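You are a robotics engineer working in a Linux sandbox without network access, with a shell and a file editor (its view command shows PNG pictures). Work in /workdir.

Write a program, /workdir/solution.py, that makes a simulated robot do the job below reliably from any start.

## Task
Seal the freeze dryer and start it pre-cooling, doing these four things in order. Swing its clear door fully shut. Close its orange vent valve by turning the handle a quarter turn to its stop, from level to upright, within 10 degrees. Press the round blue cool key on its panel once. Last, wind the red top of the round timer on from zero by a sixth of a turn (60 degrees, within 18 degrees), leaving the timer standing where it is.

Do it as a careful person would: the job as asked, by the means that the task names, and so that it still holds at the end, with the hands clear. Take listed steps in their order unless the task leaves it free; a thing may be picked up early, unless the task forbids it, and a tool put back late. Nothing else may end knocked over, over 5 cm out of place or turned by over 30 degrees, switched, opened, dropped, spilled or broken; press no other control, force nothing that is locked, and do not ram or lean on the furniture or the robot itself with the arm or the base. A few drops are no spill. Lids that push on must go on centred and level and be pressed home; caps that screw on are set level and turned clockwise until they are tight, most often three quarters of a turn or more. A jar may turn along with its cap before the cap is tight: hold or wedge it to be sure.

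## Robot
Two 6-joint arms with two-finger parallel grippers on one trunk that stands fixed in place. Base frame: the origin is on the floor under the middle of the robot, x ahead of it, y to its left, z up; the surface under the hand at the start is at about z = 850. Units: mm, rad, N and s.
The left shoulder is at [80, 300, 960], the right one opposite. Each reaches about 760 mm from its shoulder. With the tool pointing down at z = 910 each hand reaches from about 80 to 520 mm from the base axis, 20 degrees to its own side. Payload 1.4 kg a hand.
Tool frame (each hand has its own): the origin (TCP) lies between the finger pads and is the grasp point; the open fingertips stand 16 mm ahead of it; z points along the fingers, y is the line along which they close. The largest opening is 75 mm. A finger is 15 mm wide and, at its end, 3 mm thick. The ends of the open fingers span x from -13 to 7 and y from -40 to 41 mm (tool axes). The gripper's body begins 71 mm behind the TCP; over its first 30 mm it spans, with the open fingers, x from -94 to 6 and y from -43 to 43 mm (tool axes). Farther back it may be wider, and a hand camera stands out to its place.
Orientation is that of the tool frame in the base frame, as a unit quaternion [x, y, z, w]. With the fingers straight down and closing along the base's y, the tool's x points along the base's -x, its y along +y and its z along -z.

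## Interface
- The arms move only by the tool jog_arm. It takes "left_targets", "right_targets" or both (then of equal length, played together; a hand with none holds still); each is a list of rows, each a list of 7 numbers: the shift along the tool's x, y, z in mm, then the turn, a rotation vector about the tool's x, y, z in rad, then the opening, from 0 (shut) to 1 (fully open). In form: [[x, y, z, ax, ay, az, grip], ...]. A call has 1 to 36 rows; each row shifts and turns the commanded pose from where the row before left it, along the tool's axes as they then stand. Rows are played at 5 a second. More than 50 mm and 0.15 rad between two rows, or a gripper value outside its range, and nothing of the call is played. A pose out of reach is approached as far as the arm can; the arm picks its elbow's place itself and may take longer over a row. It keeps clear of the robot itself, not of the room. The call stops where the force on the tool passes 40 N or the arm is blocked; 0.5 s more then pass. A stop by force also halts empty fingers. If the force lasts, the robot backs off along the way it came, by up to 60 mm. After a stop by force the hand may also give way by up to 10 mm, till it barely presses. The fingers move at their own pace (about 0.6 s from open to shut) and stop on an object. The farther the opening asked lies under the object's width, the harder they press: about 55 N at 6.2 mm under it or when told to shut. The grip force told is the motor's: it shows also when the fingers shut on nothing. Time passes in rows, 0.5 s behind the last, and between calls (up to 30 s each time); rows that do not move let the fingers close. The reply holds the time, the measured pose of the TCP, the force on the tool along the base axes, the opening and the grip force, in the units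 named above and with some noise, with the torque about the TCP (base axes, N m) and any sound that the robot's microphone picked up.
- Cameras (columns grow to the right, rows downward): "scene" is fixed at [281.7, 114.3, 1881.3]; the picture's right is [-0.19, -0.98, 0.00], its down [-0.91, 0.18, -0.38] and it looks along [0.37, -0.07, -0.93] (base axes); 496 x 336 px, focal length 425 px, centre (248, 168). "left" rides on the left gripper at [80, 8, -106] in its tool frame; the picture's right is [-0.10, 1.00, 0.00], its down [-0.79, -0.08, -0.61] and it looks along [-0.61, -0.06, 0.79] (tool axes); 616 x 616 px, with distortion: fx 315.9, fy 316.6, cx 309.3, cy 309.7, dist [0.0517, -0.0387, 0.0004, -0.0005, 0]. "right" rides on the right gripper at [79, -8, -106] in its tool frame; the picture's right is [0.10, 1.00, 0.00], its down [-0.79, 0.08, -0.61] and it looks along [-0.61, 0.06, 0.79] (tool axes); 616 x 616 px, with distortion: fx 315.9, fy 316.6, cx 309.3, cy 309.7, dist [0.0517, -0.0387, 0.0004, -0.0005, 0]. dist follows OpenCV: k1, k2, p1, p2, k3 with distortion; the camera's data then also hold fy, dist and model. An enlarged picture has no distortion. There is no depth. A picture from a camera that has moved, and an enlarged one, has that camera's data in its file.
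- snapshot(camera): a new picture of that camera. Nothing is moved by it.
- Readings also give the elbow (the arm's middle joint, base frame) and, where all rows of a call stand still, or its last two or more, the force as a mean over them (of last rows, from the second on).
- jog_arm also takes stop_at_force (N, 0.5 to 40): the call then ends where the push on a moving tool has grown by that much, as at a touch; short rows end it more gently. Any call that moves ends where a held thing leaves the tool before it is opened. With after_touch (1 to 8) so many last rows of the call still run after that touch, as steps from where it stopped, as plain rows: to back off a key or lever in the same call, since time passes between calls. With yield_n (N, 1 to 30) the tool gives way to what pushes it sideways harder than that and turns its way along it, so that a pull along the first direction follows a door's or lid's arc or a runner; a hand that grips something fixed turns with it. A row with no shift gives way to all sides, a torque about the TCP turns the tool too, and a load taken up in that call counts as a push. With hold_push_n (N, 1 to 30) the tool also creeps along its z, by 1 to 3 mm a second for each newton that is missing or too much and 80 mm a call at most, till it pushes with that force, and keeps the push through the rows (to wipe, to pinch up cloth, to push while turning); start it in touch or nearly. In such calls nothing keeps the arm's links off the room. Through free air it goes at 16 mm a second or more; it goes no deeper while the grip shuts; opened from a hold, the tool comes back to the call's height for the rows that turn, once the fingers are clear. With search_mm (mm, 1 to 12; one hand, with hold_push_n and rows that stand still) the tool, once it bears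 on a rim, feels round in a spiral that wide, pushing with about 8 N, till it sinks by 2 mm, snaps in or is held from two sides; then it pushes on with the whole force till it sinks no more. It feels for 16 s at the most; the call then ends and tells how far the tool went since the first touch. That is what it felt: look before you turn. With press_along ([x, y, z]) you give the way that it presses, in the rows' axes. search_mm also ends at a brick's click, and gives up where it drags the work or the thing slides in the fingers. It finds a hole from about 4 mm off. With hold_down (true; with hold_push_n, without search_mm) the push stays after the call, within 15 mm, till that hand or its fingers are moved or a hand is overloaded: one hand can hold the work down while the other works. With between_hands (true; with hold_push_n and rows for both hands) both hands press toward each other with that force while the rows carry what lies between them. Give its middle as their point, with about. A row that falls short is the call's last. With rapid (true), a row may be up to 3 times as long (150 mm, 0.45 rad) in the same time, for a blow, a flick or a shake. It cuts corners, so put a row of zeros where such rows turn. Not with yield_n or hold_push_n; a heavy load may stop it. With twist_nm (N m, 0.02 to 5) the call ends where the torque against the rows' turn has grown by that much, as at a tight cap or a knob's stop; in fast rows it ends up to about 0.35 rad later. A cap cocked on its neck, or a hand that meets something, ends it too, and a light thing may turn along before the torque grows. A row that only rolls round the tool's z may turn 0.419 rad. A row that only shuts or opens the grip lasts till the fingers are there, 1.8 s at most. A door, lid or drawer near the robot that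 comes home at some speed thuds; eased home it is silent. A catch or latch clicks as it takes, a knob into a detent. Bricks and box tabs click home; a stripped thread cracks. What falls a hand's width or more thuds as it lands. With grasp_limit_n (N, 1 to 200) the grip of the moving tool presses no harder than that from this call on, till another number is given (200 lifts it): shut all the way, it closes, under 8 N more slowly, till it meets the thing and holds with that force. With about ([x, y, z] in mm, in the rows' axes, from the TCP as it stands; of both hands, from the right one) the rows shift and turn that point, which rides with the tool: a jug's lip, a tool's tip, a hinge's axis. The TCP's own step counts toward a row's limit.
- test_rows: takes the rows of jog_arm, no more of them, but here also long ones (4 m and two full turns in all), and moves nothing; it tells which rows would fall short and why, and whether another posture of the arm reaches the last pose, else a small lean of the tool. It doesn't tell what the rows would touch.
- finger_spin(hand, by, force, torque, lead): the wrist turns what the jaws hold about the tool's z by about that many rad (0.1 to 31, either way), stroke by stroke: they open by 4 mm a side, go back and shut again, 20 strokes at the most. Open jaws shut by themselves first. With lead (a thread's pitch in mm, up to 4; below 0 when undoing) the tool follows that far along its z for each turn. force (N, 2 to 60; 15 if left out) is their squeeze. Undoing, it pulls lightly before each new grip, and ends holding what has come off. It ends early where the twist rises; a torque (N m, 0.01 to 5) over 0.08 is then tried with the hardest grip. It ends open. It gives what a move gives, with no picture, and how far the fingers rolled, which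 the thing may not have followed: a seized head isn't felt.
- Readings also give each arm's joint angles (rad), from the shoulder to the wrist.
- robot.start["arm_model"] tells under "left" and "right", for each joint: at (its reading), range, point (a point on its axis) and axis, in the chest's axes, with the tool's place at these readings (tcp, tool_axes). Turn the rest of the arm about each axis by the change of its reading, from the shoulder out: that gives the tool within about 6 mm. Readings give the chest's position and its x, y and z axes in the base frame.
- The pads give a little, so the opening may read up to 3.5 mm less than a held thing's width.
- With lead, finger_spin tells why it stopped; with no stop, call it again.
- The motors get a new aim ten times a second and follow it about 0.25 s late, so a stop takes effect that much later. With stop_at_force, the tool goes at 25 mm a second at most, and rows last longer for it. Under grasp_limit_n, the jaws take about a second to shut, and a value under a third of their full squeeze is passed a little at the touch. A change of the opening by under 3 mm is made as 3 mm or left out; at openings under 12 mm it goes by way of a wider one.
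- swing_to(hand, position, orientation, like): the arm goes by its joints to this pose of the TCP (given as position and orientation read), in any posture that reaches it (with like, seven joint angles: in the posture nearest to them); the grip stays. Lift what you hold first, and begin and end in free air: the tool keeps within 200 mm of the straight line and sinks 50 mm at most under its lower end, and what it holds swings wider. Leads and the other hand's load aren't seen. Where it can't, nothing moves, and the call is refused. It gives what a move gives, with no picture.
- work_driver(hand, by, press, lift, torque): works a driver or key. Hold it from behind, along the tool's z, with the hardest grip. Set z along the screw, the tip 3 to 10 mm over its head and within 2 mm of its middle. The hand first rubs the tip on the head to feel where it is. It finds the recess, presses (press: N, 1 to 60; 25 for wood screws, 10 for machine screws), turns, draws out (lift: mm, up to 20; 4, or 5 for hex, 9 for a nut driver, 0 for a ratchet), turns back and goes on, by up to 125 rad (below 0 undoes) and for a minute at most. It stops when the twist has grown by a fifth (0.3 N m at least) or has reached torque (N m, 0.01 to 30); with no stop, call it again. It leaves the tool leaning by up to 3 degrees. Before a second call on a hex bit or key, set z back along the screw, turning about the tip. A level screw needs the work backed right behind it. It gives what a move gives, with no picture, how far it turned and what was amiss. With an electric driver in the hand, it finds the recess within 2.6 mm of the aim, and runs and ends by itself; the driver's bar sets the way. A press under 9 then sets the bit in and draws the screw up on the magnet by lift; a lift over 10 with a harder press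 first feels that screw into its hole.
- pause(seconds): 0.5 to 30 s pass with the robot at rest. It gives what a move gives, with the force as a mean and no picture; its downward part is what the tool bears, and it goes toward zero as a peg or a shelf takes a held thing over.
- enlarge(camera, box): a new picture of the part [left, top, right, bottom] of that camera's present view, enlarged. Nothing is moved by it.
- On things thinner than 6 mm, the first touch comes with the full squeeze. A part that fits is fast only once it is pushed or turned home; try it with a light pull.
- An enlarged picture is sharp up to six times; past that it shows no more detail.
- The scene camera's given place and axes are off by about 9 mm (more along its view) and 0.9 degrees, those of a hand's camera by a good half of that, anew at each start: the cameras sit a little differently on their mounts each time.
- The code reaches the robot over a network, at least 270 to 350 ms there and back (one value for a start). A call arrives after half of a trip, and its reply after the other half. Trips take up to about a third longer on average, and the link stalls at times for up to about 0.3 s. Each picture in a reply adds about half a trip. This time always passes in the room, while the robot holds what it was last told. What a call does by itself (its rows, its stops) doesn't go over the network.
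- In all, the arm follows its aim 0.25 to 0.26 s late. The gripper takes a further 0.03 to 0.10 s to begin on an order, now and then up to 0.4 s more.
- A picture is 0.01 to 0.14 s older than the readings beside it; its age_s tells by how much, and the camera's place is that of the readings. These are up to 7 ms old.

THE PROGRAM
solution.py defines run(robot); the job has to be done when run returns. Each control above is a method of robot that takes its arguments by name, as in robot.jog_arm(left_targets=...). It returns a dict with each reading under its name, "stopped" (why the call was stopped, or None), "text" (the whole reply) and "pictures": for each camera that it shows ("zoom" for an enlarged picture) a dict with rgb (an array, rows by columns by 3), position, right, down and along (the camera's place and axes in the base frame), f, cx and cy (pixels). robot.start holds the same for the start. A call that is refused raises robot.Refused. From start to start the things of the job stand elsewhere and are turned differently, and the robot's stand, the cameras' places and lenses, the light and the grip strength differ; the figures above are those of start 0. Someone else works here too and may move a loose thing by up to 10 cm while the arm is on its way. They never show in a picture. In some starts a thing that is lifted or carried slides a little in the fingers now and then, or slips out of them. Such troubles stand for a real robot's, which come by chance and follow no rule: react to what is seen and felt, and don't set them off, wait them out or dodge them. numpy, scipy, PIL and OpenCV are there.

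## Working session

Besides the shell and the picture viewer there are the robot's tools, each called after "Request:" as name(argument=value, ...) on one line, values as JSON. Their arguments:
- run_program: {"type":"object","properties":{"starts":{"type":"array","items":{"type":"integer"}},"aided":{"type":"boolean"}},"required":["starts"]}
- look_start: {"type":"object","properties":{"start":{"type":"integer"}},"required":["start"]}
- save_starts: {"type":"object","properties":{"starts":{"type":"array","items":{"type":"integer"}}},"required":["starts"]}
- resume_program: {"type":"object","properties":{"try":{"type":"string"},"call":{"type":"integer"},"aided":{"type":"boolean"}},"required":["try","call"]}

Start 0 reads:
time: 0.0
left_position: [399.8, 297.8, 893.7]
left_orientation: [0.005, 1.0, -0.003, 0.006]
left_ft_force: [-0.5, -0.4, 0.1]
left_moment: [0.01, 0.03, 0.0]
left_finger_gap: 75.0
left_gripper_force: 0.0
left_joint angles: [0.005, 0.457, 0.0, 1.602, 1.07, 1.566, -0.005]
left_elbow: [197.1, 298.9, 1196.9]
right_position: [401.2, -299.8, 889.9]
right_orientation: [-0.003, 1.0, 0.002, 0.007]
right_ft_force: [-0.2, -0.3, 0.0]
right_moment: [-0.02, -0.03, 0.03]
right_finger_gap: 75.0
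right_gripper_force: 0.0
right_joint angles: [0.0, 0.466, 0.0, 1.607, 1.056, 1.567, -0.005]
right_elbow: [197.9, -300.0, 1196.1]
chest position: [-0.1, -0.1, 960.0]
chest axes: [[1.0, 0.0, 0.0], [0.0, 1.0, 0.0], [0.0, 0.0, 1.0]]
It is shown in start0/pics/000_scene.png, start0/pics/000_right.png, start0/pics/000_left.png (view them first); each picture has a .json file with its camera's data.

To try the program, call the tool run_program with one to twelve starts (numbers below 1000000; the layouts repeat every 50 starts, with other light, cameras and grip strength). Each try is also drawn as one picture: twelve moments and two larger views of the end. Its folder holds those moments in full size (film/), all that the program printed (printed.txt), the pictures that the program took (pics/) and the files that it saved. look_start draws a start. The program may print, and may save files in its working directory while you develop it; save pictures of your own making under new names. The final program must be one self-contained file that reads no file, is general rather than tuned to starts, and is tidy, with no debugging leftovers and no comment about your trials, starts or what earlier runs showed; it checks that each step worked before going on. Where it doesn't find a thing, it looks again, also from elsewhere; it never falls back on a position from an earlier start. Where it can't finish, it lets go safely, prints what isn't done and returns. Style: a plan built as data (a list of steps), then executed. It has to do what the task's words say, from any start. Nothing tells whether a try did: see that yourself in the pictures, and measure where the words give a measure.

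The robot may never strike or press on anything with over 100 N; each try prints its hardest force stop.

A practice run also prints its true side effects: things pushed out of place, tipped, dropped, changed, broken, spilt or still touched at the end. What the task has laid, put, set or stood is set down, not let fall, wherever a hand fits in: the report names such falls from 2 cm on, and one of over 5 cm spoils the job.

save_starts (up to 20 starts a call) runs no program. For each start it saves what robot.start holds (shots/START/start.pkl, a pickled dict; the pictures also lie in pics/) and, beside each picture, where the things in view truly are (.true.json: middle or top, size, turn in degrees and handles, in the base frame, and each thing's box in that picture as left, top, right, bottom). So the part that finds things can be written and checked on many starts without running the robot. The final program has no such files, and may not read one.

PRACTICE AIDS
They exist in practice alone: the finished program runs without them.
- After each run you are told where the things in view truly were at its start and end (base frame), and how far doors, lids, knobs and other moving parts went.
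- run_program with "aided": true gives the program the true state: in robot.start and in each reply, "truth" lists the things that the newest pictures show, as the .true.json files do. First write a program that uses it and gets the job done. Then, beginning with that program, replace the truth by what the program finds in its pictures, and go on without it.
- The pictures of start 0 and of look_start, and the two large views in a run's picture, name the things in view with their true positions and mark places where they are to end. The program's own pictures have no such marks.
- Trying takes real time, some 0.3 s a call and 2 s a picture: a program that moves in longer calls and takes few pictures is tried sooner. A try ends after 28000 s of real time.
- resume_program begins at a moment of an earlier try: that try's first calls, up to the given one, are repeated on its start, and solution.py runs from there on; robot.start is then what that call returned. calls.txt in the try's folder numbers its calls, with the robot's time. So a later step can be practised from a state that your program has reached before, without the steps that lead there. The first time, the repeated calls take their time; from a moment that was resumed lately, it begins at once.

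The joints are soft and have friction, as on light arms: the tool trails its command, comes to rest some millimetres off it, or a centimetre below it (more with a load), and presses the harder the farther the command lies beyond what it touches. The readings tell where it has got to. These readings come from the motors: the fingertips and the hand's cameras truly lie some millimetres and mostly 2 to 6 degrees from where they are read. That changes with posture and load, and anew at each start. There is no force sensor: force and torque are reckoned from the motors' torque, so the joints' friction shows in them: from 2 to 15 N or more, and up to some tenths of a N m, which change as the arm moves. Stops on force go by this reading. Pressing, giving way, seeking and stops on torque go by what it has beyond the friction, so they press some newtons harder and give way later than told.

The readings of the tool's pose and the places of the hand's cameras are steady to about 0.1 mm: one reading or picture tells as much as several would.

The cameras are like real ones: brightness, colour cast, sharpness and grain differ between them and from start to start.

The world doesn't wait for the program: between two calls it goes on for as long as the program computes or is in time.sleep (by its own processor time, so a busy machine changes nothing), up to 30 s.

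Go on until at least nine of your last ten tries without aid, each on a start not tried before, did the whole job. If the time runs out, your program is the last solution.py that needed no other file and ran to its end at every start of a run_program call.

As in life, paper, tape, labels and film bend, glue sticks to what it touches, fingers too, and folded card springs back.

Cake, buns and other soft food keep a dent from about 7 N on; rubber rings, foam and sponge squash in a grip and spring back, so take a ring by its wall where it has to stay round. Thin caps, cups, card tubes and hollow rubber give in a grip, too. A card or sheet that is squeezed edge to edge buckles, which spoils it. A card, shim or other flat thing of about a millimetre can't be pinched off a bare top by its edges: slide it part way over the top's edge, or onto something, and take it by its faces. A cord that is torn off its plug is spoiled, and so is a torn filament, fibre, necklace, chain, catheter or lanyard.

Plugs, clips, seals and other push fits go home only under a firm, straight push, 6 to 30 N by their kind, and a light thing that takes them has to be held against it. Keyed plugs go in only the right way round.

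```bash
cd /workdir; ls -laR . | head -50; cat start0/pics/*.json; nproc; free -g; python3 -c "import cv2, scipy, numpy; print(cv2.__version__, scipy.__version__, numpy.__version__)"
```

```text
.:
total 16
drwxr-xr-x  4 agent agent 4096 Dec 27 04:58 .
drwxr-xr-x 22 root  root  4096 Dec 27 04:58 ..
drwxr-xr-x  2 agent agent 4096 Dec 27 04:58 pics
drwxr-xr-x  3 agent agent 4096 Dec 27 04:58 start0

./pics:
total 8
drwxr-xr-x 2 agent agent 4096 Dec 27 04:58 .
drwxr-xr-x 4 agent agent 4096 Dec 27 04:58 ..

./start0:
total 12
drwxr-xr-x 3 agent agent 4096 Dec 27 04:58 .
drwxr-xr-x 4 agent agent 4096 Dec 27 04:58 ..
drwxr-xr-x 2 agent agent 4096 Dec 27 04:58 pics

./start0/pics:
total 1076
drwxr-xr-x 2 agent agent   4096 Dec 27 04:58 .
drwxr-xr-x 3 agent agent   4096 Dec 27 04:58 ..
-rw-r--r-- 1 agent agent    275 Jan  1  1970 000_left.json
-rw-r--r-- 1 agent agent 406263 Jan  1  1970 000_left.png
-rw-r--r-- 1 agent agent    273 Jan  1  1970 000_right.json
-rw-r--r-- 1 agent agent 423546 Jan  1  1970 000_right.png
-rw-r--r-- 1 agent agent    195 Jan  1  1970 000_scene.json
-rw-r--r-- 1 agent agent 243188 Jan  1  1970 000_scene.png
{"position": [319.5, 307.2, 998.1], "right": [0.1083, 0.9941, -0.005], "down": [0.7796, -0.0819, 0.6209], "along": [0.6168, -0.0711, -0.7838], "f": 315.9, "cx": 309.3, "cy": 309.7, "fy": 316.6, "dist": [0.0517, -0.0387, 0.0004, -0.0005, 0], "model": "radial", "age_s": 0.132}{"position": [320.1, -307.4, 994.6], "right": [-0.1029, 0.9947, 0.0009], "down": [0.7791, 0.08, 0.6217], "along": [0.6184, 0.0647, -0.7833], "f": 315.9, "cx": 309.3, "cy": 309.7, "fy": 316.6, "dist": [0.0517, -0.0387, 0.0004, -0.0005, 0], "model": "radial", "age_s": 0.134}{"position": [281.7, 114.3, 1881.3], "right": [-0.194, -0.981, 0.0], "down": [-0.9075, 0.1795, -0.3798], "along":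 [0.3726, -0.0737, -0.9251], "f": 425.4, "cx": 248.0, "cy": 168.0, "age_s": 0.123}2
               total        used        free      shared  buff/cache   available
Mem:               3           0           3           0           0           3
Swap:              0           0           0
4.12.0 1.16.1 2.3.5
```

View /workdir/start0/pics/000_scene.png

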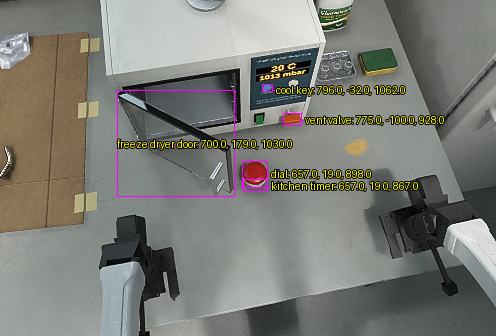

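View /workdir/start0/pics/000_left.png

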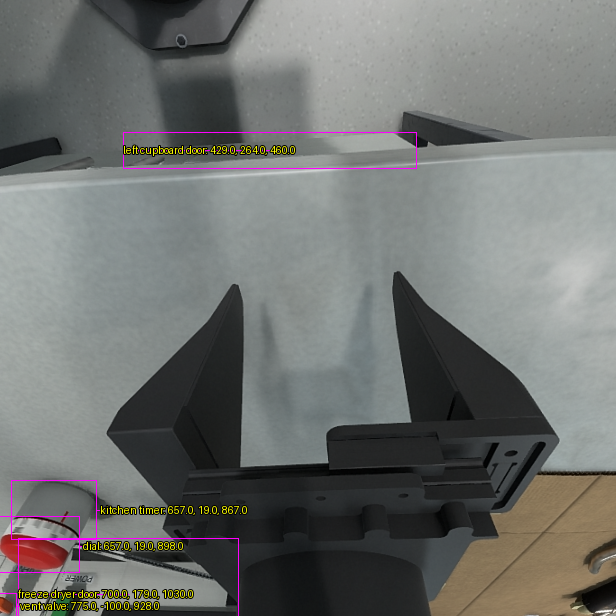

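View /workdir/start0/pics/000_right.png

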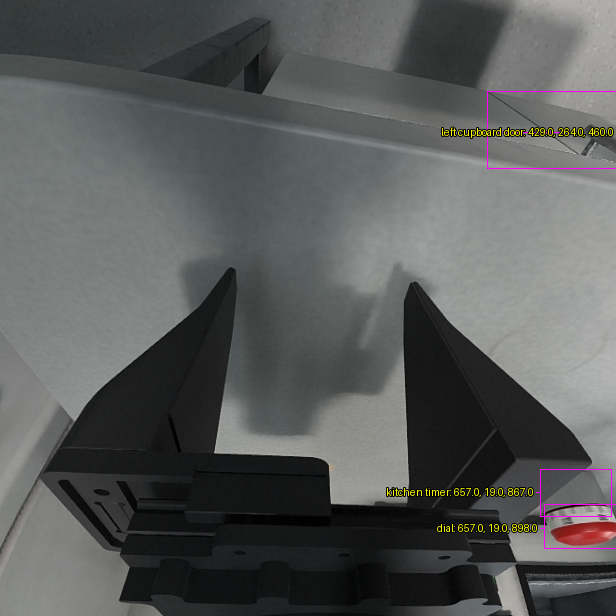

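Request:
save_starts(starts=[0,1,2,3,4,5,6,7,8,9,10,11,12,13,14,15,16,17,18,19])

```text
shots/0: start.pkl, pics/000_scene.true.json, pics/000_right.true.json, pics/000_left.true.json
shots/1: start.pkl, pics/000_scene.true.json, pics/000_right.true.json, pics/000_left.true.json
shots/2: start.pkl, pics/000_scene.true.json, pics/000_right.true.json, pics/000_left.true.json
shots/3: start.pkl, pics/000_scene.true.json, pics/000_right.true.json, pics/000_left.true.json
shots/4: start.pkl, pics/000_scene.true.json, pics/000_right.true.json, pics/000_left.true.json
shots/5: start.pkl, pics/000_scene.true.json, pics/000_right.true.json, pics/000_left.true.json
shots/6: start.pkl, pics/000_scene.true.json, pics/000_right.true.json, pics/000_left.true.json
shots/7: start.pkl, pics/000_scene.true.json, pics/000_right.true.json, pics/000_left.true.json
shots/8: start.pkl, pics/000_scene.true.json, pics/000_right.true.json, pics/000_left.true.json
shots/9: start.pkl, pics/000_scene.true.json, pics/000_right.true.json, pics/000_left.true.json
shots/10: start.pkl, pics/000_scene.true.json, pics/000_right.true.json, pics/000_left.true.json
shots/11: start.pkl, pics/000_scene.true.json, pics/000_right.true.json, pics/000_left.true.json
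shots/12: start.pkl, pics/000_scene.true.json, pics/000_right.true.json, pics/000_left.true.json
shots/13: start.pkl, pics/000_scene.true.json, pics/000_right.true.json, pics/000_left.true.json
shots/14: start.pkl, pics/000_scene.true.json, pics/000_right.true.json, pics/000_left.true.json
shots/15: start.pkl, pics/000_scene.true.json, pics/000_right.true.json, pics/000_left.true.json
shots/16: start.pkl, pics/000_scene.true.json, pics/000_right.true.json, pics/000_left.true.json
shots/17: start.pkl, pics/000_scene.true.json, pics/000_right.true.json, pics/000_left.true.json
shots/18: start.pkl, pics/000_scene.true.json, pics/000_right.true.json, pics/000_left.true.json
shots/19: start.pkl, pics/000_scene.true.json, pics/000_right.true.json, pics/000_left.true.json
```

Request:
look_start(start=1)

```text
time: 0.0
left_position: [397.6, 301.8, 885.8]
left_orientation: [0.002, 1.0, 0.004, 0.002]
left_ft_force: [-0.4, 0.4, 0.6]
left_moment: [0.0, -0.03, -0.01]
left_finger_gap: 74.9
left_gripper_force: 0.0
left_joint angles: [-0.002, 0.466, 0.0, 1.625, 1.047, 1.58, -0.005]
left_elbow: [199.0, 300.1, 1196.3]
right_position: [393.5, -302.0, 884.4]
right_orientation: [0.0, 1.0, -0.001, -0.007]
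right_ft_force: [-0.8, -0.6, 0.5]
right_moment: [0.0, -0.02, -0.02]
right_finger_gap: 74.9
right_gripper_force: 0.0
right_joint angles: [-0.005, 0.468, 0.0, 1.63, 1.058, 1.573, -0.005]
right_elbow: [199.1, -300.9, 1196.0]
chest position: [-0.2, -0.0, 960.1]
chest axes: [[1.0, 0.0, 0.0], [0.0, 1.0, 0.0], [0.0, 0.0, 1.0]]
pictures: runs/002_start1/pics/000_scene.png, runs/002_start1/pics/000_right.png, runs/002_start1/pics/000_left.png
```

```bash
cd /workdir; ls shots/0 shots/0/pics; cat shots/0/pics/000_scene.true.json; echo; python3 -c "
import pickle,numpy as np
d=pickle.load(open('shots/0/start.pkl','rb'))
for k,v in d.items():
    if k=='pictures':
        for c,p in v.items(): print(c,{a:(b.shape if hasattr(b,'shape') else b) for a,b in p.items()})
    else: print(k,':',v)
"
```

```text
shots/0:
pics
start.pkl

shots/0/pics:
000_left.json
000_left.png
000_left.true.json
000_right.json
000_right.png
000_right.true.json
000_scene.json
000_scene.png
000_scene.true.json
{"time_s": 0.0, "things": [{"name": "freeze dryer door", "centre": [700.0, 179.0, 1030.0], "handles": [[595.0, 123.0, 1030.0]], "moves": "turns", "axis": [0.0, 0.0, -1.0], "pivot": [786.0, 282.0, 1030.0], "now": 40.0, "shut_open": [0.0, 115.0], "box": [117, 90, 234, 196]}, {"name": "vent valve", "centre": [775.0, -100.0, 928.0], "handles": [[773.0, -100.0, 928.0]], "moves": "turns", "axis": [-1.0, 0.0, 0.0], "pivot": [786.0, -100.0, 928.0], "now": 90.0, "shut_open": [0.0, 90.0], "box": [283, 113, 301, 125]}, {"name": "cool key", "centre": [796.0, -32.0, 1062.0], "handles": [[792.0, -32.0, 1062.0]], "moves": "slides", "axis": [1.0, 0.0, 0.0], "now": -0.0, "shut_open": [0.0, 2.0], "box": [262, 84, 272, 91]}, {"name": "dial", "centre": [657.0, 19.0, 898.0], "moves": "turns", "axis": [0.0, 0.0, -1.0], "pivot":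 [657.0, 19.0, 889.0], "now": 0.0, "shut_open": [0.0, 355.0], "box": [242, 161, 267, 187]}, {"name": "kitchen timer", "centre": [657.0, 19.0, 867.0], "size": [62.0, 62.0, 34.0], "yaw": -146.0, "tilt": 0, "foot_top_z": [850.0, 884.0], "box": [243, 179, 267, 191]}, {"name": "left cupboard door", "centre": [429.0, 264.0, 460.0], "handles": [[382.0, 97.0, 647.0]], "moves": "turns", "axis": [0.0, 0.0, -1.0], "pivot": [420.0, 479.0, 460.0], "now": 0.0, "shut_open": [0.0, 108.0]}]}
stopped : None
text : time: 0.0
left_position: [399.8, 297.8, 893.7]
left_orientation: [0.005, 1.0, -0.003, 0.006]
left_ft_force: [-0.5, -0.4, 0.1]
left_moment: [0.01, 0.03, 0.0]
left_finger_gap: 75.0
left_gripper_force: 0.0
left_joint angles: [0.005, 0.457, 0.0, 1.602, 1.07, 1.566, -0.005]
left_elbow: [197.1, 298.9, 1196.9]
right_position: [401.2, -299.8, 889.9]
right_orientation: [-0.003, 1.0, 0.002, 0.007]
right_ft_force: [-0.2, -0.3, 0.0]
right_moment: [-0.02, -0.03, 0.03]
right_finger_gap: 75.0
right_gripper_force: 0.0
right_joint angles: [0.0, 0.466, 0.0, 1.607, 1.056, 1.567, -0.005]
right_elbow: [197.9, -300.0, 1196.1]
chest position: [-0.1, -0.1, 960.0]
chest axes: [[1.0, 0.0, 0.0], [0.0, 1.0, 0.0], [0.0, 0.0, 1.0]]
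time : 0.0
left_position : [399.8, 297.8, 893.7]
left_orientation : [0.005, 1.0, -0.003, 0.006]
left_ft_force : [-0.5, -0.4, 0.1]
left_moment : [0.01, 0.03, 0.0]
left_finger_gap : 75.0
left_gripper_force : 0.0
left_joint angles : [0.005, 0.457, 0.0, 1.602, 1.07, 1.566, -0.005]
left_elbow : [197.1, 298.9, 1196.9]
right_position : [401.2, -299.8, 889.9]
right_orientation : [-0.003, 1.0, 0.002, 0.007]
right_ft_force : [-0.2, -0.3, 0.0]
right_moment : [-0.02, -0.03, 0.03]
right_finger_gap : 75.0
right_gripper_force : 0.0
right_joint angles : [0.0, 0.466, 0.0, 1.607, 1.056, 1.567, -0.005]
right_elbow : [197.9, -300.0, 1196.1]
chest position : [-0.1, -0.1, 960.0]
chest axes : [[1.0, 0.0, 0.0], [0.0, 1.0, 0.0], [0.0, 0.0, 1.0]]
scene {'position': (3,), 'right': (3,), 'down': (3,), 'along': (3,), 'f': 425.4, 'cx': 248.0, 'cy': 168.0, 'age_s': 0.123, 'rgb': (336, 496, 3)}
right {'position': (3,), 'right': (3,), 'down': (3,), 'along': (3,), 'f': 315.9, 'cx': 309.3, 'cy': 309.7, 'fy': 316.6, 'dist': (5,), 'model': 'radial', 'age_s': 0.134, 'rgb': (616, 616, 3)}
left {'position': (3,), 'right': (3,), 'down': (3,), 'along': (3,), 'f': 315.9, 'cx': 309.3, 'cy': 309.7, 'fy': 316.6, 'dist': (5,), 'model': 'radial', 'age_s': 0.132, 'rgb': (616, 616, 3)}
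arm_model : {'left': {'at': [0.00489, 0.45763, 0.0, 1.60308, 1.06901, 1.56521, -0.00593], 'range': [[-2.58309, 3.01942], [-1.53589, 2.05949], [0.0, 0.0], [0.03491, 3.05433], [-1.53589, 1.53589], [0.03491, 3.10669], [-2.05949, 2.05949]], 'point': [[60.0, 300.0, -40.9], [80.0, 299.9, 0.0], [80.0, 299.9, 0.0], [196.7, 299.3, 236.8], [441.1, 298.1, 174.5], [481.4, 297.9, 101.0], [442.4, 297.9, 65.2]], 'axis': [[0.0, 0.0, -1.0], [0.0049, 1.0, 0.0], [0.0, 0.0, 0.0], [0.0049, 1.0, 0.0], [0.0049, 1.0, 0.0], [0.9999, -0.0049, 0.0118], [-0.0118, 0.0056, 0.9999]], 'slides': [False, False, False, False, False, False, False], 'tcp': [399.9, 297.7, -66.3], 'tool_axes': [[-0.9999, 0.0109, -0.0119], [0.0109, 0.9999, -0.0055], [0.0118, -0.0056, -0.9999]]}, 'right': {'at': [0.00017, 0.46513, 0.0, 1.60727, 1.05575, 1.56818, -0.00524], 'range': [[-2.58309, 3.01942], [-1.53589, 2.05949], [0.0, 0.0], [0.03491, 3.05433], [-1.53589, 1.53589], [0.03491, 3.10669], [-2.05949, 2.05949]], 'point': [[60.0, -300.0, -40.9], [80.0, -300.0, 0.0], [80.0, -300.0, 0.0], [198.4, -299.9, 235.9], [442.1, -299.9, 170.7], [482.6, -299.9, 97.3], [443.6, -299.8, 61.4]], 'axis': [[0.0, 0.0, 1.0], [-0.0003, 1.0, 0.0], [0.0, 0.0, 0.0], [-0.0003, 1.0, 0.0], [-0.0003, 1.0, 0.0], [-0.9999, -0.0003, -0.0133], [0.0133, 0.0027, -0.9999]], 'slides': [False, False, False, False, False, False, False], 'tcp': [401.3, -299.7, -70.1], 'tool_axes': [[-0.9999, -0.0054, -0.0134], [-0.0055, 1.0, 0.0026], [0.0133, 0.0027, -0.9999]]}}
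```

```bash
cd /workdir; mkdir -p v; python3 -c "
from PIL import Image
import pickle
for g in range(2):
    W=Image.new('RGB',(496*3,336*4))
    for i in range(12):
        s=g*12+i
        if s>=20: break
        d=pickle.load(open(f'shots/{s}/start.pkl','rb'))
        W.paste(Image.fromarray(d['pictures']['scene']['rgb']),((i%3)*496,(i//3)*336))
    W.save(f'v/m{g}.png')
"
```

```text
(no output)
```

View /workdir/v/m0.png

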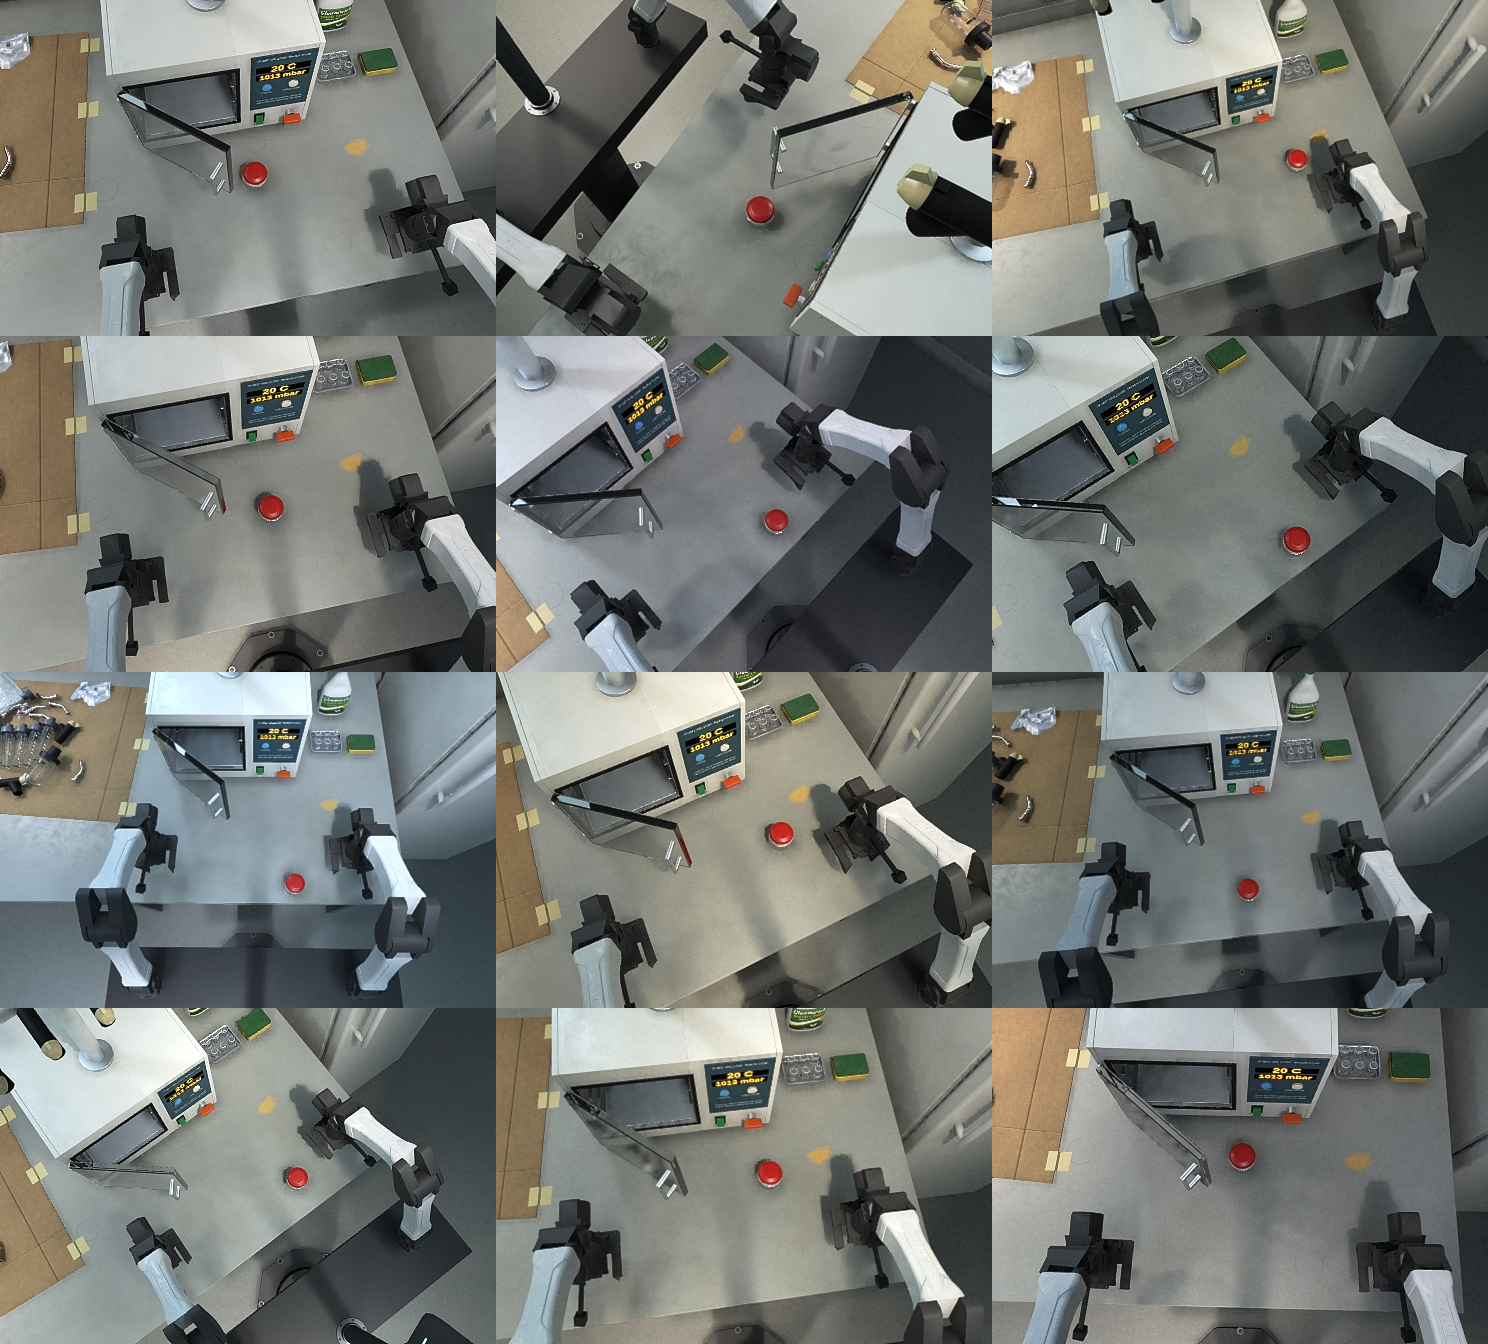

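View /workdir/v/m1.png

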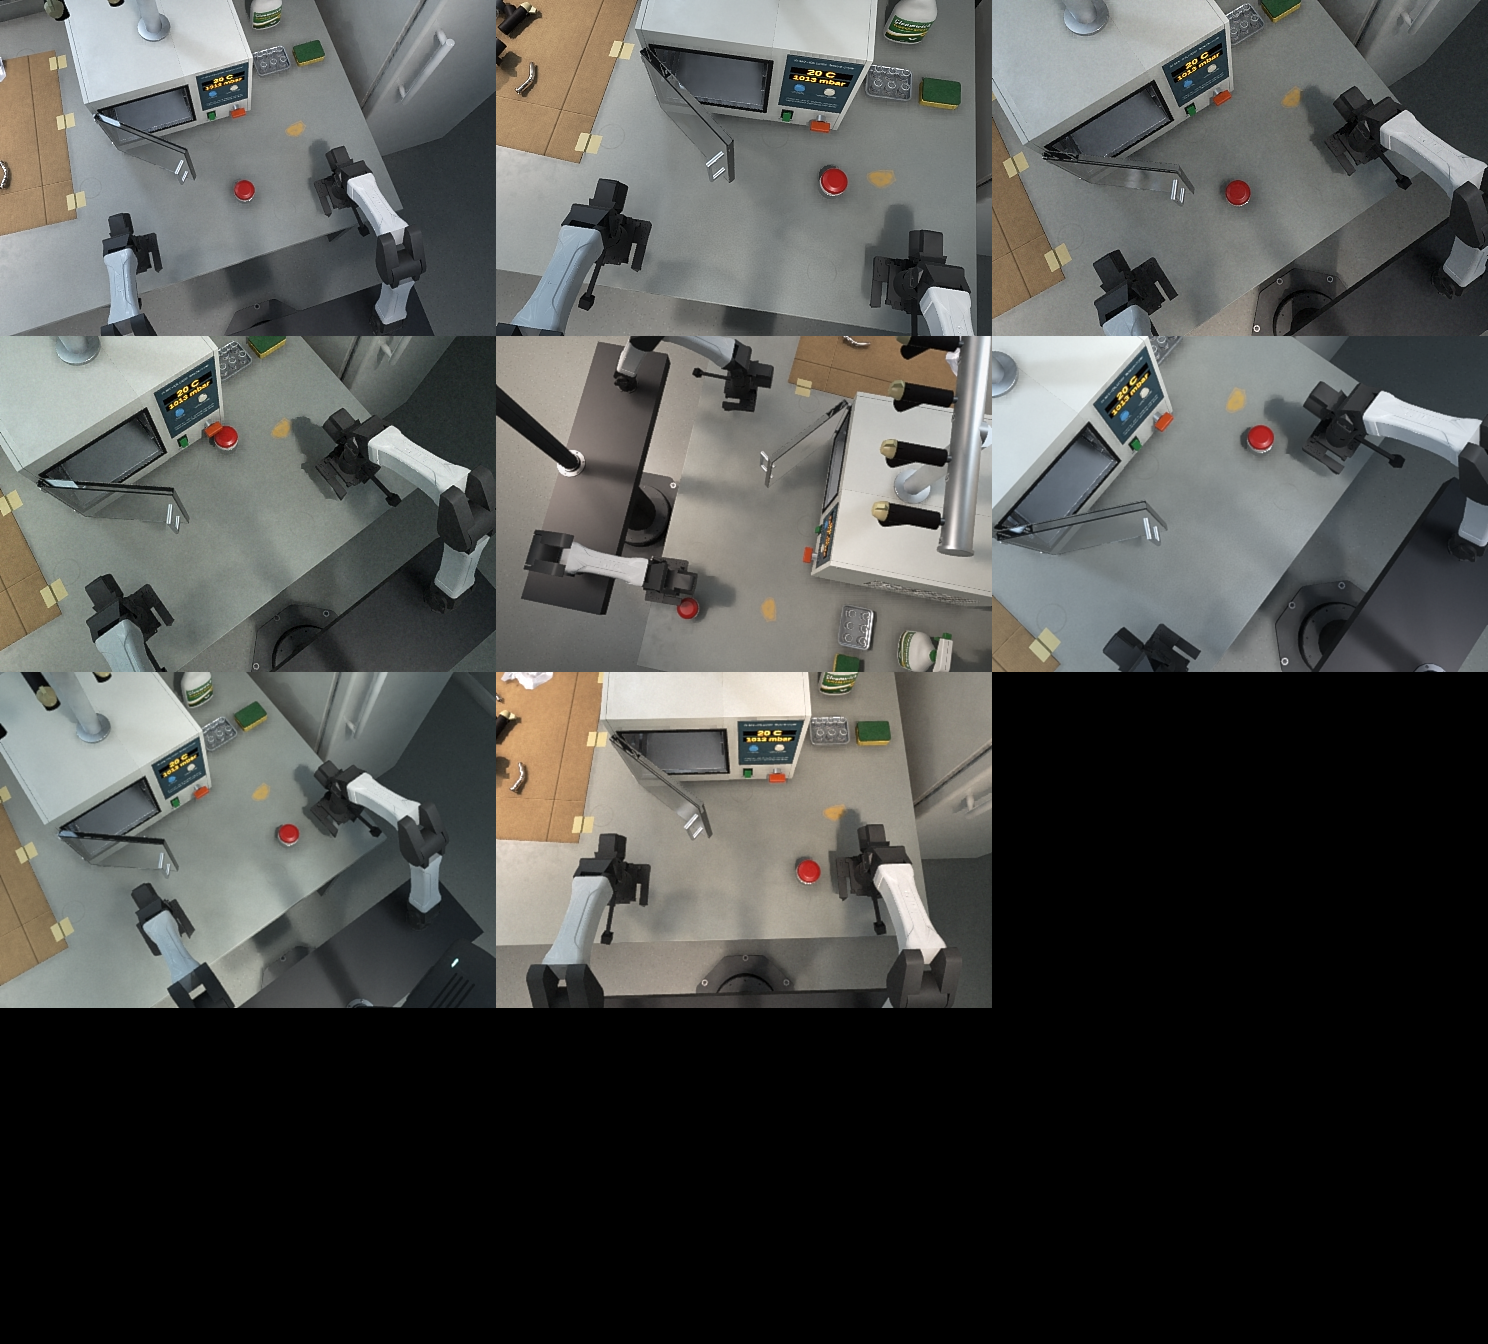

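```bash
cd /workdir; cat > tab.py <<'E'
import json,pickle,sys,os,numpy as np
for s in sorted(int(x) for x in os.listdir('shots')):
    T={}
    for c in ['scene','left','right']:
        for t in json.load(open(f'shots/{s}/pics/000_{c}.true.json'))['things']: T.setdefault(t['name'],t)
    d=pickle.load(open(f'shots/{s}/start.pkl','rb'))
    g=lambda n,k: T.get(n,{}).get(k)
    print(s,'piv',g('freeze dryer door','pivot'),g('freeze dryer door','now'),'h',g('freeze dryer door','handles'),'valve',g('vent valve','pivot'),g('vent valve','axis'),g('vent valve','now'),'key',g('cool key','centre'),'timer',g('kitchen timer','centre'),g('kitchen timer','size'),g('kitchen timer','yaw'),g('dial','now'),'| L',d['left_position'],'R',d['right_position'],'cam',d['pictures']['scene']['position'],d['pictures']['scene']['f'], [n for n in T if n not in ('freeze dryer door','vent valve','cool key','dial','kitchen timer')])
E
python3 tab.py
```

```text
0 piv [786.0, 282.0, 1030.0] 40.0 h [[595.0, 123.0, 1030.0]] valve [786.0, -100.0, 928.0] [-1.0, 0.0, 0.0] 90.0 key [796.0, -32.0, 1062.0] timer [657.0, 19.0, 867.0] [62.0, 62.0, 34.0] -146.0 0.0 | L [399.8, 297.8, 893.7] R [401.2, -299.8, 889.9] cam [ 281.7  114.3 1881.3] 425.4 ['left cupboard door']
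1 piv [736.0, 282.0, 1030.0] 40.0 h [[545.0, 123.0, 1030.0]] valve [736.0, -100.0, 928.0] [-1.0, 0.0, 0.0] 90.0 key [746.0, -32.0, 1062.0] timer [576.0, 27.0, 867.0] [62.0, 62.0, 34.0] 172.0 0.0 | L [397.6, 301.8, 885.8] R [393.5, -302.0, 884.4] cam [ 715.2 -269.1 1857.1] 461.6 ['vacuum key']
2 piv [736.0, 232.0, 1030.0] 40.0 h [[545.0, 73.0, 1030.0]] valve [736.0, -150.0, 928.0] [-1.0, 0.0, 0.0] 90.0 key [746.0, -82.0, 1062.0] timer [576.0, -217.0, 867.0] [62.0, 62.0, 34.0] -29.0 0.0 | L [398.1, 299.7, 884.8] R [397.6, -297.5, 884.3] cam [ 147.1   86.6 2208.2] 461.6 ['freeze dryer power switch', 'vacuum key', 'right cupboard door', 'left cupboard door']
3 piv [736.0, 282.0, 1030.0] 40.0 h [[545.0, 123.0, 1030.0]] valve [736.0, -100.0, 928.0] [-1.0, 0.0, 0.0] 90.0 key [746.0, -32.0, 1062.0] timer [561.0, -30.0, 867.0] [62.0, 62.0, 34.0] -89.0 0.0 | L [396.8, 300.1, 885.3] R [396.9, -302.9, 884.2] cam [ 328.3   72.7 1899.5] 418.3 ['vacuum key', 'freeze dryer power switch']
4 piv [736.0, 282.0, 1030.0] 40.0 h [[545.0, 123.0, 1030.0]] valve [736.0, -100.0, 928.0] [-1.0, 0.0, 0.0] 90.0 key [746.0, -32.0, 1062.0] timer [373.0, -140.0, 867.0] [62.0, 62.0, 34.0] -33.0 0.0 | L [397.2, 298.6, 885.5] R [393.6, -300.4, 884.5] cam [ 234.2  149.5 1865.5] 388.8 ['vacuum key', 'freeze dryer power switch']
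5 piv [736.0, 382.0, 1030.0] 40.0 h [[545.0, 223.0, 1030.0]] valve [736.0, 0.0, 928.0] [-1.0, 0.0, 0.0] 90.0 key [746.0, 68.0, 1062.0] timer [360.0, -122.0, 867.0] [62.0, 62.0, 34.0] 60.0 0.0 | L [397.6, 297.5, 885.6] R [396.9, -302.7, 884.5] cam [ 234.2  137.9 1868.9] 435.6 ['freeze dryer power switch']
6 piv [736.0, 282.0, 1030.0] 40.0 h [[545.0, 123.0, 1030.0]] valve [736.0, -100.0, 928.0] [-1.0, 0.0, 0.0] 90.0 key [746.0, -32.0, 1062.0] timer [357.0, -129.0, 867.0] [62.0, 62.0, 34.0] -60.0 0.0 | L [398.9, 302.2, 885.3] R [397.1, -297.8, 884.5] cam [ 182.5    3.  1867. ] 306.2 ['vacuum key', 'freeze dryer power switch', 'right cupboard door']
7 piv [736.0, 282.0, 1030.0] 40.0 h [[545.0, 123.0, 1030.0]] valve [736.0, -100.0, 928.0] [-1.0, 0.0, 0.0] 90.0 key [746.0, -32.0, 1062.0] timer [551.0, -157.0, 867.0] [62.0, 62.0, 34.0] 162.0 0.0 | L [397.3, 299.9, 885.4] R [397.8, -299.1, 884.6] cam [ 250.1   91.5 1872.2] 412.4 ['vacuum key', 'freeze dryer power switch']
8 piv [736.0, 282.0, 1030.0] 40.0 h [[545.0, 123.0, 1030.0]] valve [736.0, -100.0, 928.0] [-1.0, 0.0, 0.0] 90.0 key [746.0, -32.0, 1062.0] timer [423.0, -34.0, 867.0] [62.0, 62.0, 34.0] 7.0 0.0 | L [396.7, 300.4, 884.8] R [394.2, -302.3, 884.4] cam [ 186.8   26.7 1863.3] 345.6 ['vacuum key']
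9 piv [736.0, 332.0, 1030.0] 40.0 h [[545.0, 173.0, 1030.0]] valve [736.0, -50.0, 928.0] [-1.0, 0.0, 0.0] 90.0 key [746.0, 18.0, 1062.0] timer [402.0, -146.0, 867.0] [62.0, 62.0, 34.0] -98.0 0.0 | L [399.3, 299.4, 885.2] R [397.1, -303.2, 884.4] cam [ 274.1  112.  2240.1] 461.6 ['freeze dryer power switch']
10 piv [736.0, 282.0, 1030.0] 40.0 h [[545.0, 123.0, 1030.0]] valve [736.0, -100.0, 928.0] [-1.0, 0.0, 0.0] 90.0 key [746.0, -32.0, 1062.0] timer [600.0, -126.0, 867.0] [62.0, 62.0, 34.0] -136.0 0.0 | L [398.2, 301.0, 885.0] R [396.1, -300.6, 884.3] cam [ 289.4   19.  1891.4] 424.3 ['vacuum key', 'freeze dryer power switch']
11 piv [786.0, 282.0, 1030.0] 40.0 h [[595.0, 123.0, 1030.0]] valve [786.0, -100.0, 928.0] [-1.0, 0.0, 0.0] 90.0 key [796.0, -32.0, 1062.0] timer [691.0, 11.0, 867.0] [62.0, 62.0, 34.0] 131.0 0.0 | L [395.9, 299.5, 885.0] R [399.0, -301.0, 884.5] cam [ 406.7   16.3 1926.7] 457.2 ['left cupboard door', 'right cupboard door']
12 piv [786.0, 282.0, 1030.0] 40.0 h [[595.0, 123.0, 1030.0]] valve [786.0, -100.0, 928.0] [-1.0, 0.0, 0.0] 90.0 key [796.0, -32.0, 1062.0] timer [542.0, -46.0, 867.0] [62.0, 62.0, 34.0] 58.0 0.0 | L [397.8, 300.8, 885.2] R [397.0, -303.2, 884.1] cam [ 218.9   66.  2236.3] 461.6 ['left cupboard door', 'right cupboard door']
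13 piv [786.0, 282.0, 1030.0] 40.0 h [[595.0, 123.0, 1030.0]] valve [786.0, -100.0, 928.0] [-1.0, 0.0, 0.0] 90.0 key [796.0, -32.0, 1062.0] timer [657.0, -149.0, 867.0] [62.0, 62.0, 34.0] 32.0 0.0 | L [397.7, 300.1, 885.7] R [396.9, -299.0, 884.8] cam [ 328.    20.4 1906.5] 461.6 ['left cupboard door', 'right cupboard door']
14 piv [736.0, 282.0, 1030.0] 40.0 h [[545.0, 123.0, 1030.0]] valve [736.0, -100.0, 928.0] [-1.0, 0.0, 0.0] 90.0 key [746.0, -32.0, 1062.0] timer [509.0, -3.0, 867.0] [62.0, 62.0, 34.0] 102.0 0.0 | L [394.0, 299.8, 890.7] R [397.6, -300.8, 884.4] cam [ 354.9   76.5 1901.3] 418.1 ['vacuum key', 'freeze dryer power switch']
15 piv [736.0, 282.0, 1030.0] 40.0 h [[545.0, 123.0, 1030.0]] valve [736.0, -100.0, 928.0] [-1.0, 0.0, 0.0] 90.0 key [746.0, -32.0, 1062.0] timer [700.0, -120.0, 867.0] [62.0, 62.0, 34.0] 178.0 0.0 | L [397.5, 299.0, 885.5] R [397.3, -302.8, 884.4] cam [ 311.6  121.8 1888.2] 411.4 ['vacuum key', 'freeze dryer power switch']
16 piv [736.0, 232.0, 1030.0] 40.0 h [[545.0, 73.0, 1030.0]] valve [736.0, -150.0, 928.0] [-1.0, 0.0, 0.0] 90.0 key None timer [417.0, -362.0, 867.0] [62.0, 62.0, 34.0] 139.0 0.0 | L [396.7, 303.5, 885.3] R [306.0, -300.9, 884.8] cam [ 578.2 -342.  2249.7] 461.6 ['left cupboard door', 'right cupboard door']
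17 piv [786.0, 282.0, 1030.0] 40.0 h [[595.0, 123.0, 1030.0]] valve [786.0, -100.0, 928.0] [-1.0, 0.0, 0.0] 90.0 key [796.0, -32.0, 1062.0] timer [582.0, -214.0, 867.0] [62.0, 62.0, 34.0] -59.0 0.0 | L [397.7, 302.3, 885.3] R [396.9, -299.0, 884.3] cam [ 401.   119.3 1916. ] 461.6 ['left cupboard door', 'right cupboard door']
18 piv [736.0, 382.0, 1030.0] 40.0 h [[545.0, 223.0, 1030.0]] valve [736.0, 0.0, 928.0] [-1.0, 0.0, 0.0] 90.0 key [746.0, 68.0, 1062.0] timer [474.0, -144.0, 867.0] [62.0, 62.0, 34.0] 62.0 0.0 | L [397.3, 303.0, 885.7] R [398.3, -297.2, 884.6] cam [ 166.8  230.3 2196.9] 461.6 ['freeze dryer power switch']
19 piv [736.0, 282.0, 1030.0] 40.0 h [[545.0, 123.0, 1030.0]] valve [736.0, -100.0, 928.0] [-1.0, 0.0, 0.0] 90.0 key [746.0, -32.0, 1062.0] timer [470.0, -174.0, 867.0] [62.0, 62.0, 34.0] 37.0 0.0 | L [397.6, 300.6, 885.8] R [399.5, -302.8, 884.5] cam [ 300.5    1.9 1894.5] 381.1 ['vacuum key', 'freeze dryer power switch']
```

```bash
cd /workdir; cat > lib0.py <<'E'
import numpy as np, cv2, pickle, json
from scipy.spatial.transform import Rotation as Rot
from scipy.optimize import least_squares
np.set_printoptions(precision=2, suppress=True, linewidth=200)

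def rv(v): return Rot.from_rotvec(v).as_matrix()
def logr(R): return Rot.from_matrix(R).as_rotvec()
def T_(R,p):
    T=np.eye(4); T[:3,:3]=R; T[:3,3]=p; return T
def Rx(d): return rv([np.radians(d),0,0])
def Ry(d): return rv([0,np.radians(d),0])
def Rz(d): return rv([0,0,np.radians(d)])
DOWN=np.diag([-1.,1,-1])
def tool_R(yaw,pitch,roll):
    "pitch: degrees below level"
    return Rz(yaw)@Ry(pitch-90)@DOWN@Rz(roll)
class Kin:
    def __init__(s,start,side):
        m=start['arm_model'][side]
        s.at=np.array(m['at']); s.rng=np.array(m['range']); s.pt=np.array(m['point'])+np.array(start['chest position']); s.ax=np.array(m['axis'])
        s.T0=T_(Rot.from_matrix(np.array(m['tool_axes']).T).as_matrix(),np.array(m['tcp'])+np.array(start['chest position']))
        s.J=[0,1,3,4,5,6]
    def chain(s,q):
        T=np.eye(4); P=[];A=[]
        for j in s.J:
            a=s.ax[j]/np.linalg.norm(s.ax[j])
            P.append(T[:3,:3]@s.pt[j]+T[:3,3]); A.append(T[:3,:3]@a)
            R=cv2.Rodrigues(a*(q[j]-s.at[j]))[0]
            T=T@T_(R,s.pt[j]-R@s.pt[j])
        return T@s.T0,np.array(P),np.array(A)
    def fk(s,q): return s.chain(q)[0]
    def ik(s,T,q0=None,n=60):
        q=np.array(s.at if q0 is None else q0,float)
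        for i in range(n):
            F,P,A=s.chain(q)
            e=np.r_[T[:3,3]-F[:3,3],200*cv2.Rodrigues(T[:3,:3]@F[:3,:3].T)[0].ravel()]
            if np.linalg.norm(e)<0.05: break
            J=np.r_[np.cross(A,F[:3,3]-P).T,200*A.T]
            d=J.T@np.linalg.solve(J@J.T+25*np.eye(6),e)
            d*=min(1,0.4/np.abs(d).max())
            q[s.J]+=d; q=np.clip(q,s.rng[:,0],s.rng[:,1])
        return q,np.linalg.norm(e)
def pose(r,side): return T_(Rot.from_quat(r[side+'_orientation']).as_matrix(),r[side+'_position'])
def rows_to(A,B,grip,step=30,ang=0.12,n=None):
    d=B[:3,3]-A[:3,3]; w=logr(A[:3,:3].T@B[:3,:3])
    if n is None: n=int(max(1,np.ceil(np.linalg.norm(d)/step),np.ceil(np.linalg.norm(w)/ang)))
    rows=[];R=A[:3,:3]
    for i in range(n):
        rows.append([*map(float,R.T@d/n),*map(float,w/n),grip]); R=R@rv(w/n)
    return rows
E
cat > e1.py <<'E'
def run(robot):
    s=robot.start
    tr={t['name']:t for t in s['truth']} if isinstance(s['truth'],list) else s['truth']
    print(tr)
    robot.enlarge(camera='scene',box=[200,30,340,130])
    robot.enlarge(camera='scene',box=[180,120,300,210])
    cmd={h:pose(s,h) for h in ('left','right')}
    def go(h,T,grip=1.0):
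        rows=rows_to(cmd[h],T,grip)
        r=robot.jog_arm(**{h+'_targets':rows}); cmd[h]=T
        M=pose(r,h)
        print(h,'err',M[:3,3]-T[:3,3],np.degrees(logr(M[:3,:3]@T[:3,:3].T)),r['stopped'],r[h+'_ft_force'],r[h+'_joint angles'],list(r['pictures']),r['time'])
        return r
    r=go('right',T_(tool_R(0,90,0),[400,-300,1000]))
    print(r['text']); print(r.keys())
    r=go('right',T_(tool_R(20,20,0),[500,-200,1080]))
    r=robot.snapshot(camera='right'); print(r['text']); print(r.keys())
    r=go('right',T_(tool_R(15,10,0),[650,-100,1080]))
    robot.snapshot(camera='right')
    robot.snapshot(camera='scene')
    r=go('right',T_(tool_R(15,35,0),[650,-120,1020]))
    robot.snapshot(camera='right')
    robot.enlarge(camera='right',box=[200,100,500,400])
    r=go('left',T_(tool_R(0,90,0),[380,300,1000]))
    r=go('left',T_(tool_R(-20,20,0),[450,280,1080]))
    robot.snapshot(camera='left')
    robot.snapshot(camera='scene')
E
cat lib0.py e1.py > solution.py
python3 - <<'E'
exec(open('lib0.py').read())
s=pickle.load(open('shots/0/start.pkl','rb'))
for h in ('left','right'):
    k=Kin(s,h); print(k.fk(s[h+'_joint angles']),pose(s,h))
k=Kin(s,'right')
for a in [((20,20,0),[500,-200,1080]),((15,10,0),[650,-100,1080]),((15,35,0),[650,-120,1020])]:
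    print(k.ik(T_(tool_R(*a[0]),a[1])))
print(tool_R(0,0,0))
k=Kin(s,'left'); print(k.ik(T_(tool_R(-20,20,0),[450,280,1080])))
E
```

```text
[[ -1.     0.01   0.01 399.93]
 [  0.01   1.    -0.   297.65]
 [ -0.01  -0.    -1.   894.16]
 [  0.     0.     0.     1.  ]] [[ -1.     0.01   0.01 399.8 ]
 [  0.01   1.    -0.01 297.8 ]
 [ -0.01  -0.01  -1.   893.7 ]
 [  0.     0.     0.     1.  ]]
[[  -1.     -0.01    0.01  401.16]
 [  -0.01    1.      0.   -299.65]
 [  -0.01    0.     -1.    889.69]
 [   0.      0.      0.      1.  ]] [[  -1.     -0.01    0.01  401.2 ]
 [  -0.01    1.      0.   -299.8 ]
 [  -0.01    0.     -1.    889.9 ]
 [   0.      0.      0.      1.  ]]
(array([ 0.17, -0.11,  0.  ,  2.  ,  0.04,  1.4 , -0.06]), np.float64(6.238210461396597e-05))
(array([ 0.35,  0.49,  0.  ,  1.43, -0.18,  1.66,  0.02]), np.float64(0.0030983949749341854))
(array([0.3 , 0.73, 0.  , 0.93, 0.52, 1.61, 0.02]), np.float64(0.0059666749672637395))
[[-0.  0.  1.]
 [ 0.  1.  0.]
 [-1.  0. -0.]]
(array([-0.11, -0.32,  0.  ,  2.15,  0.13,  1.14, -0.17]), np.float64(5.7688434907797005e-05))
```

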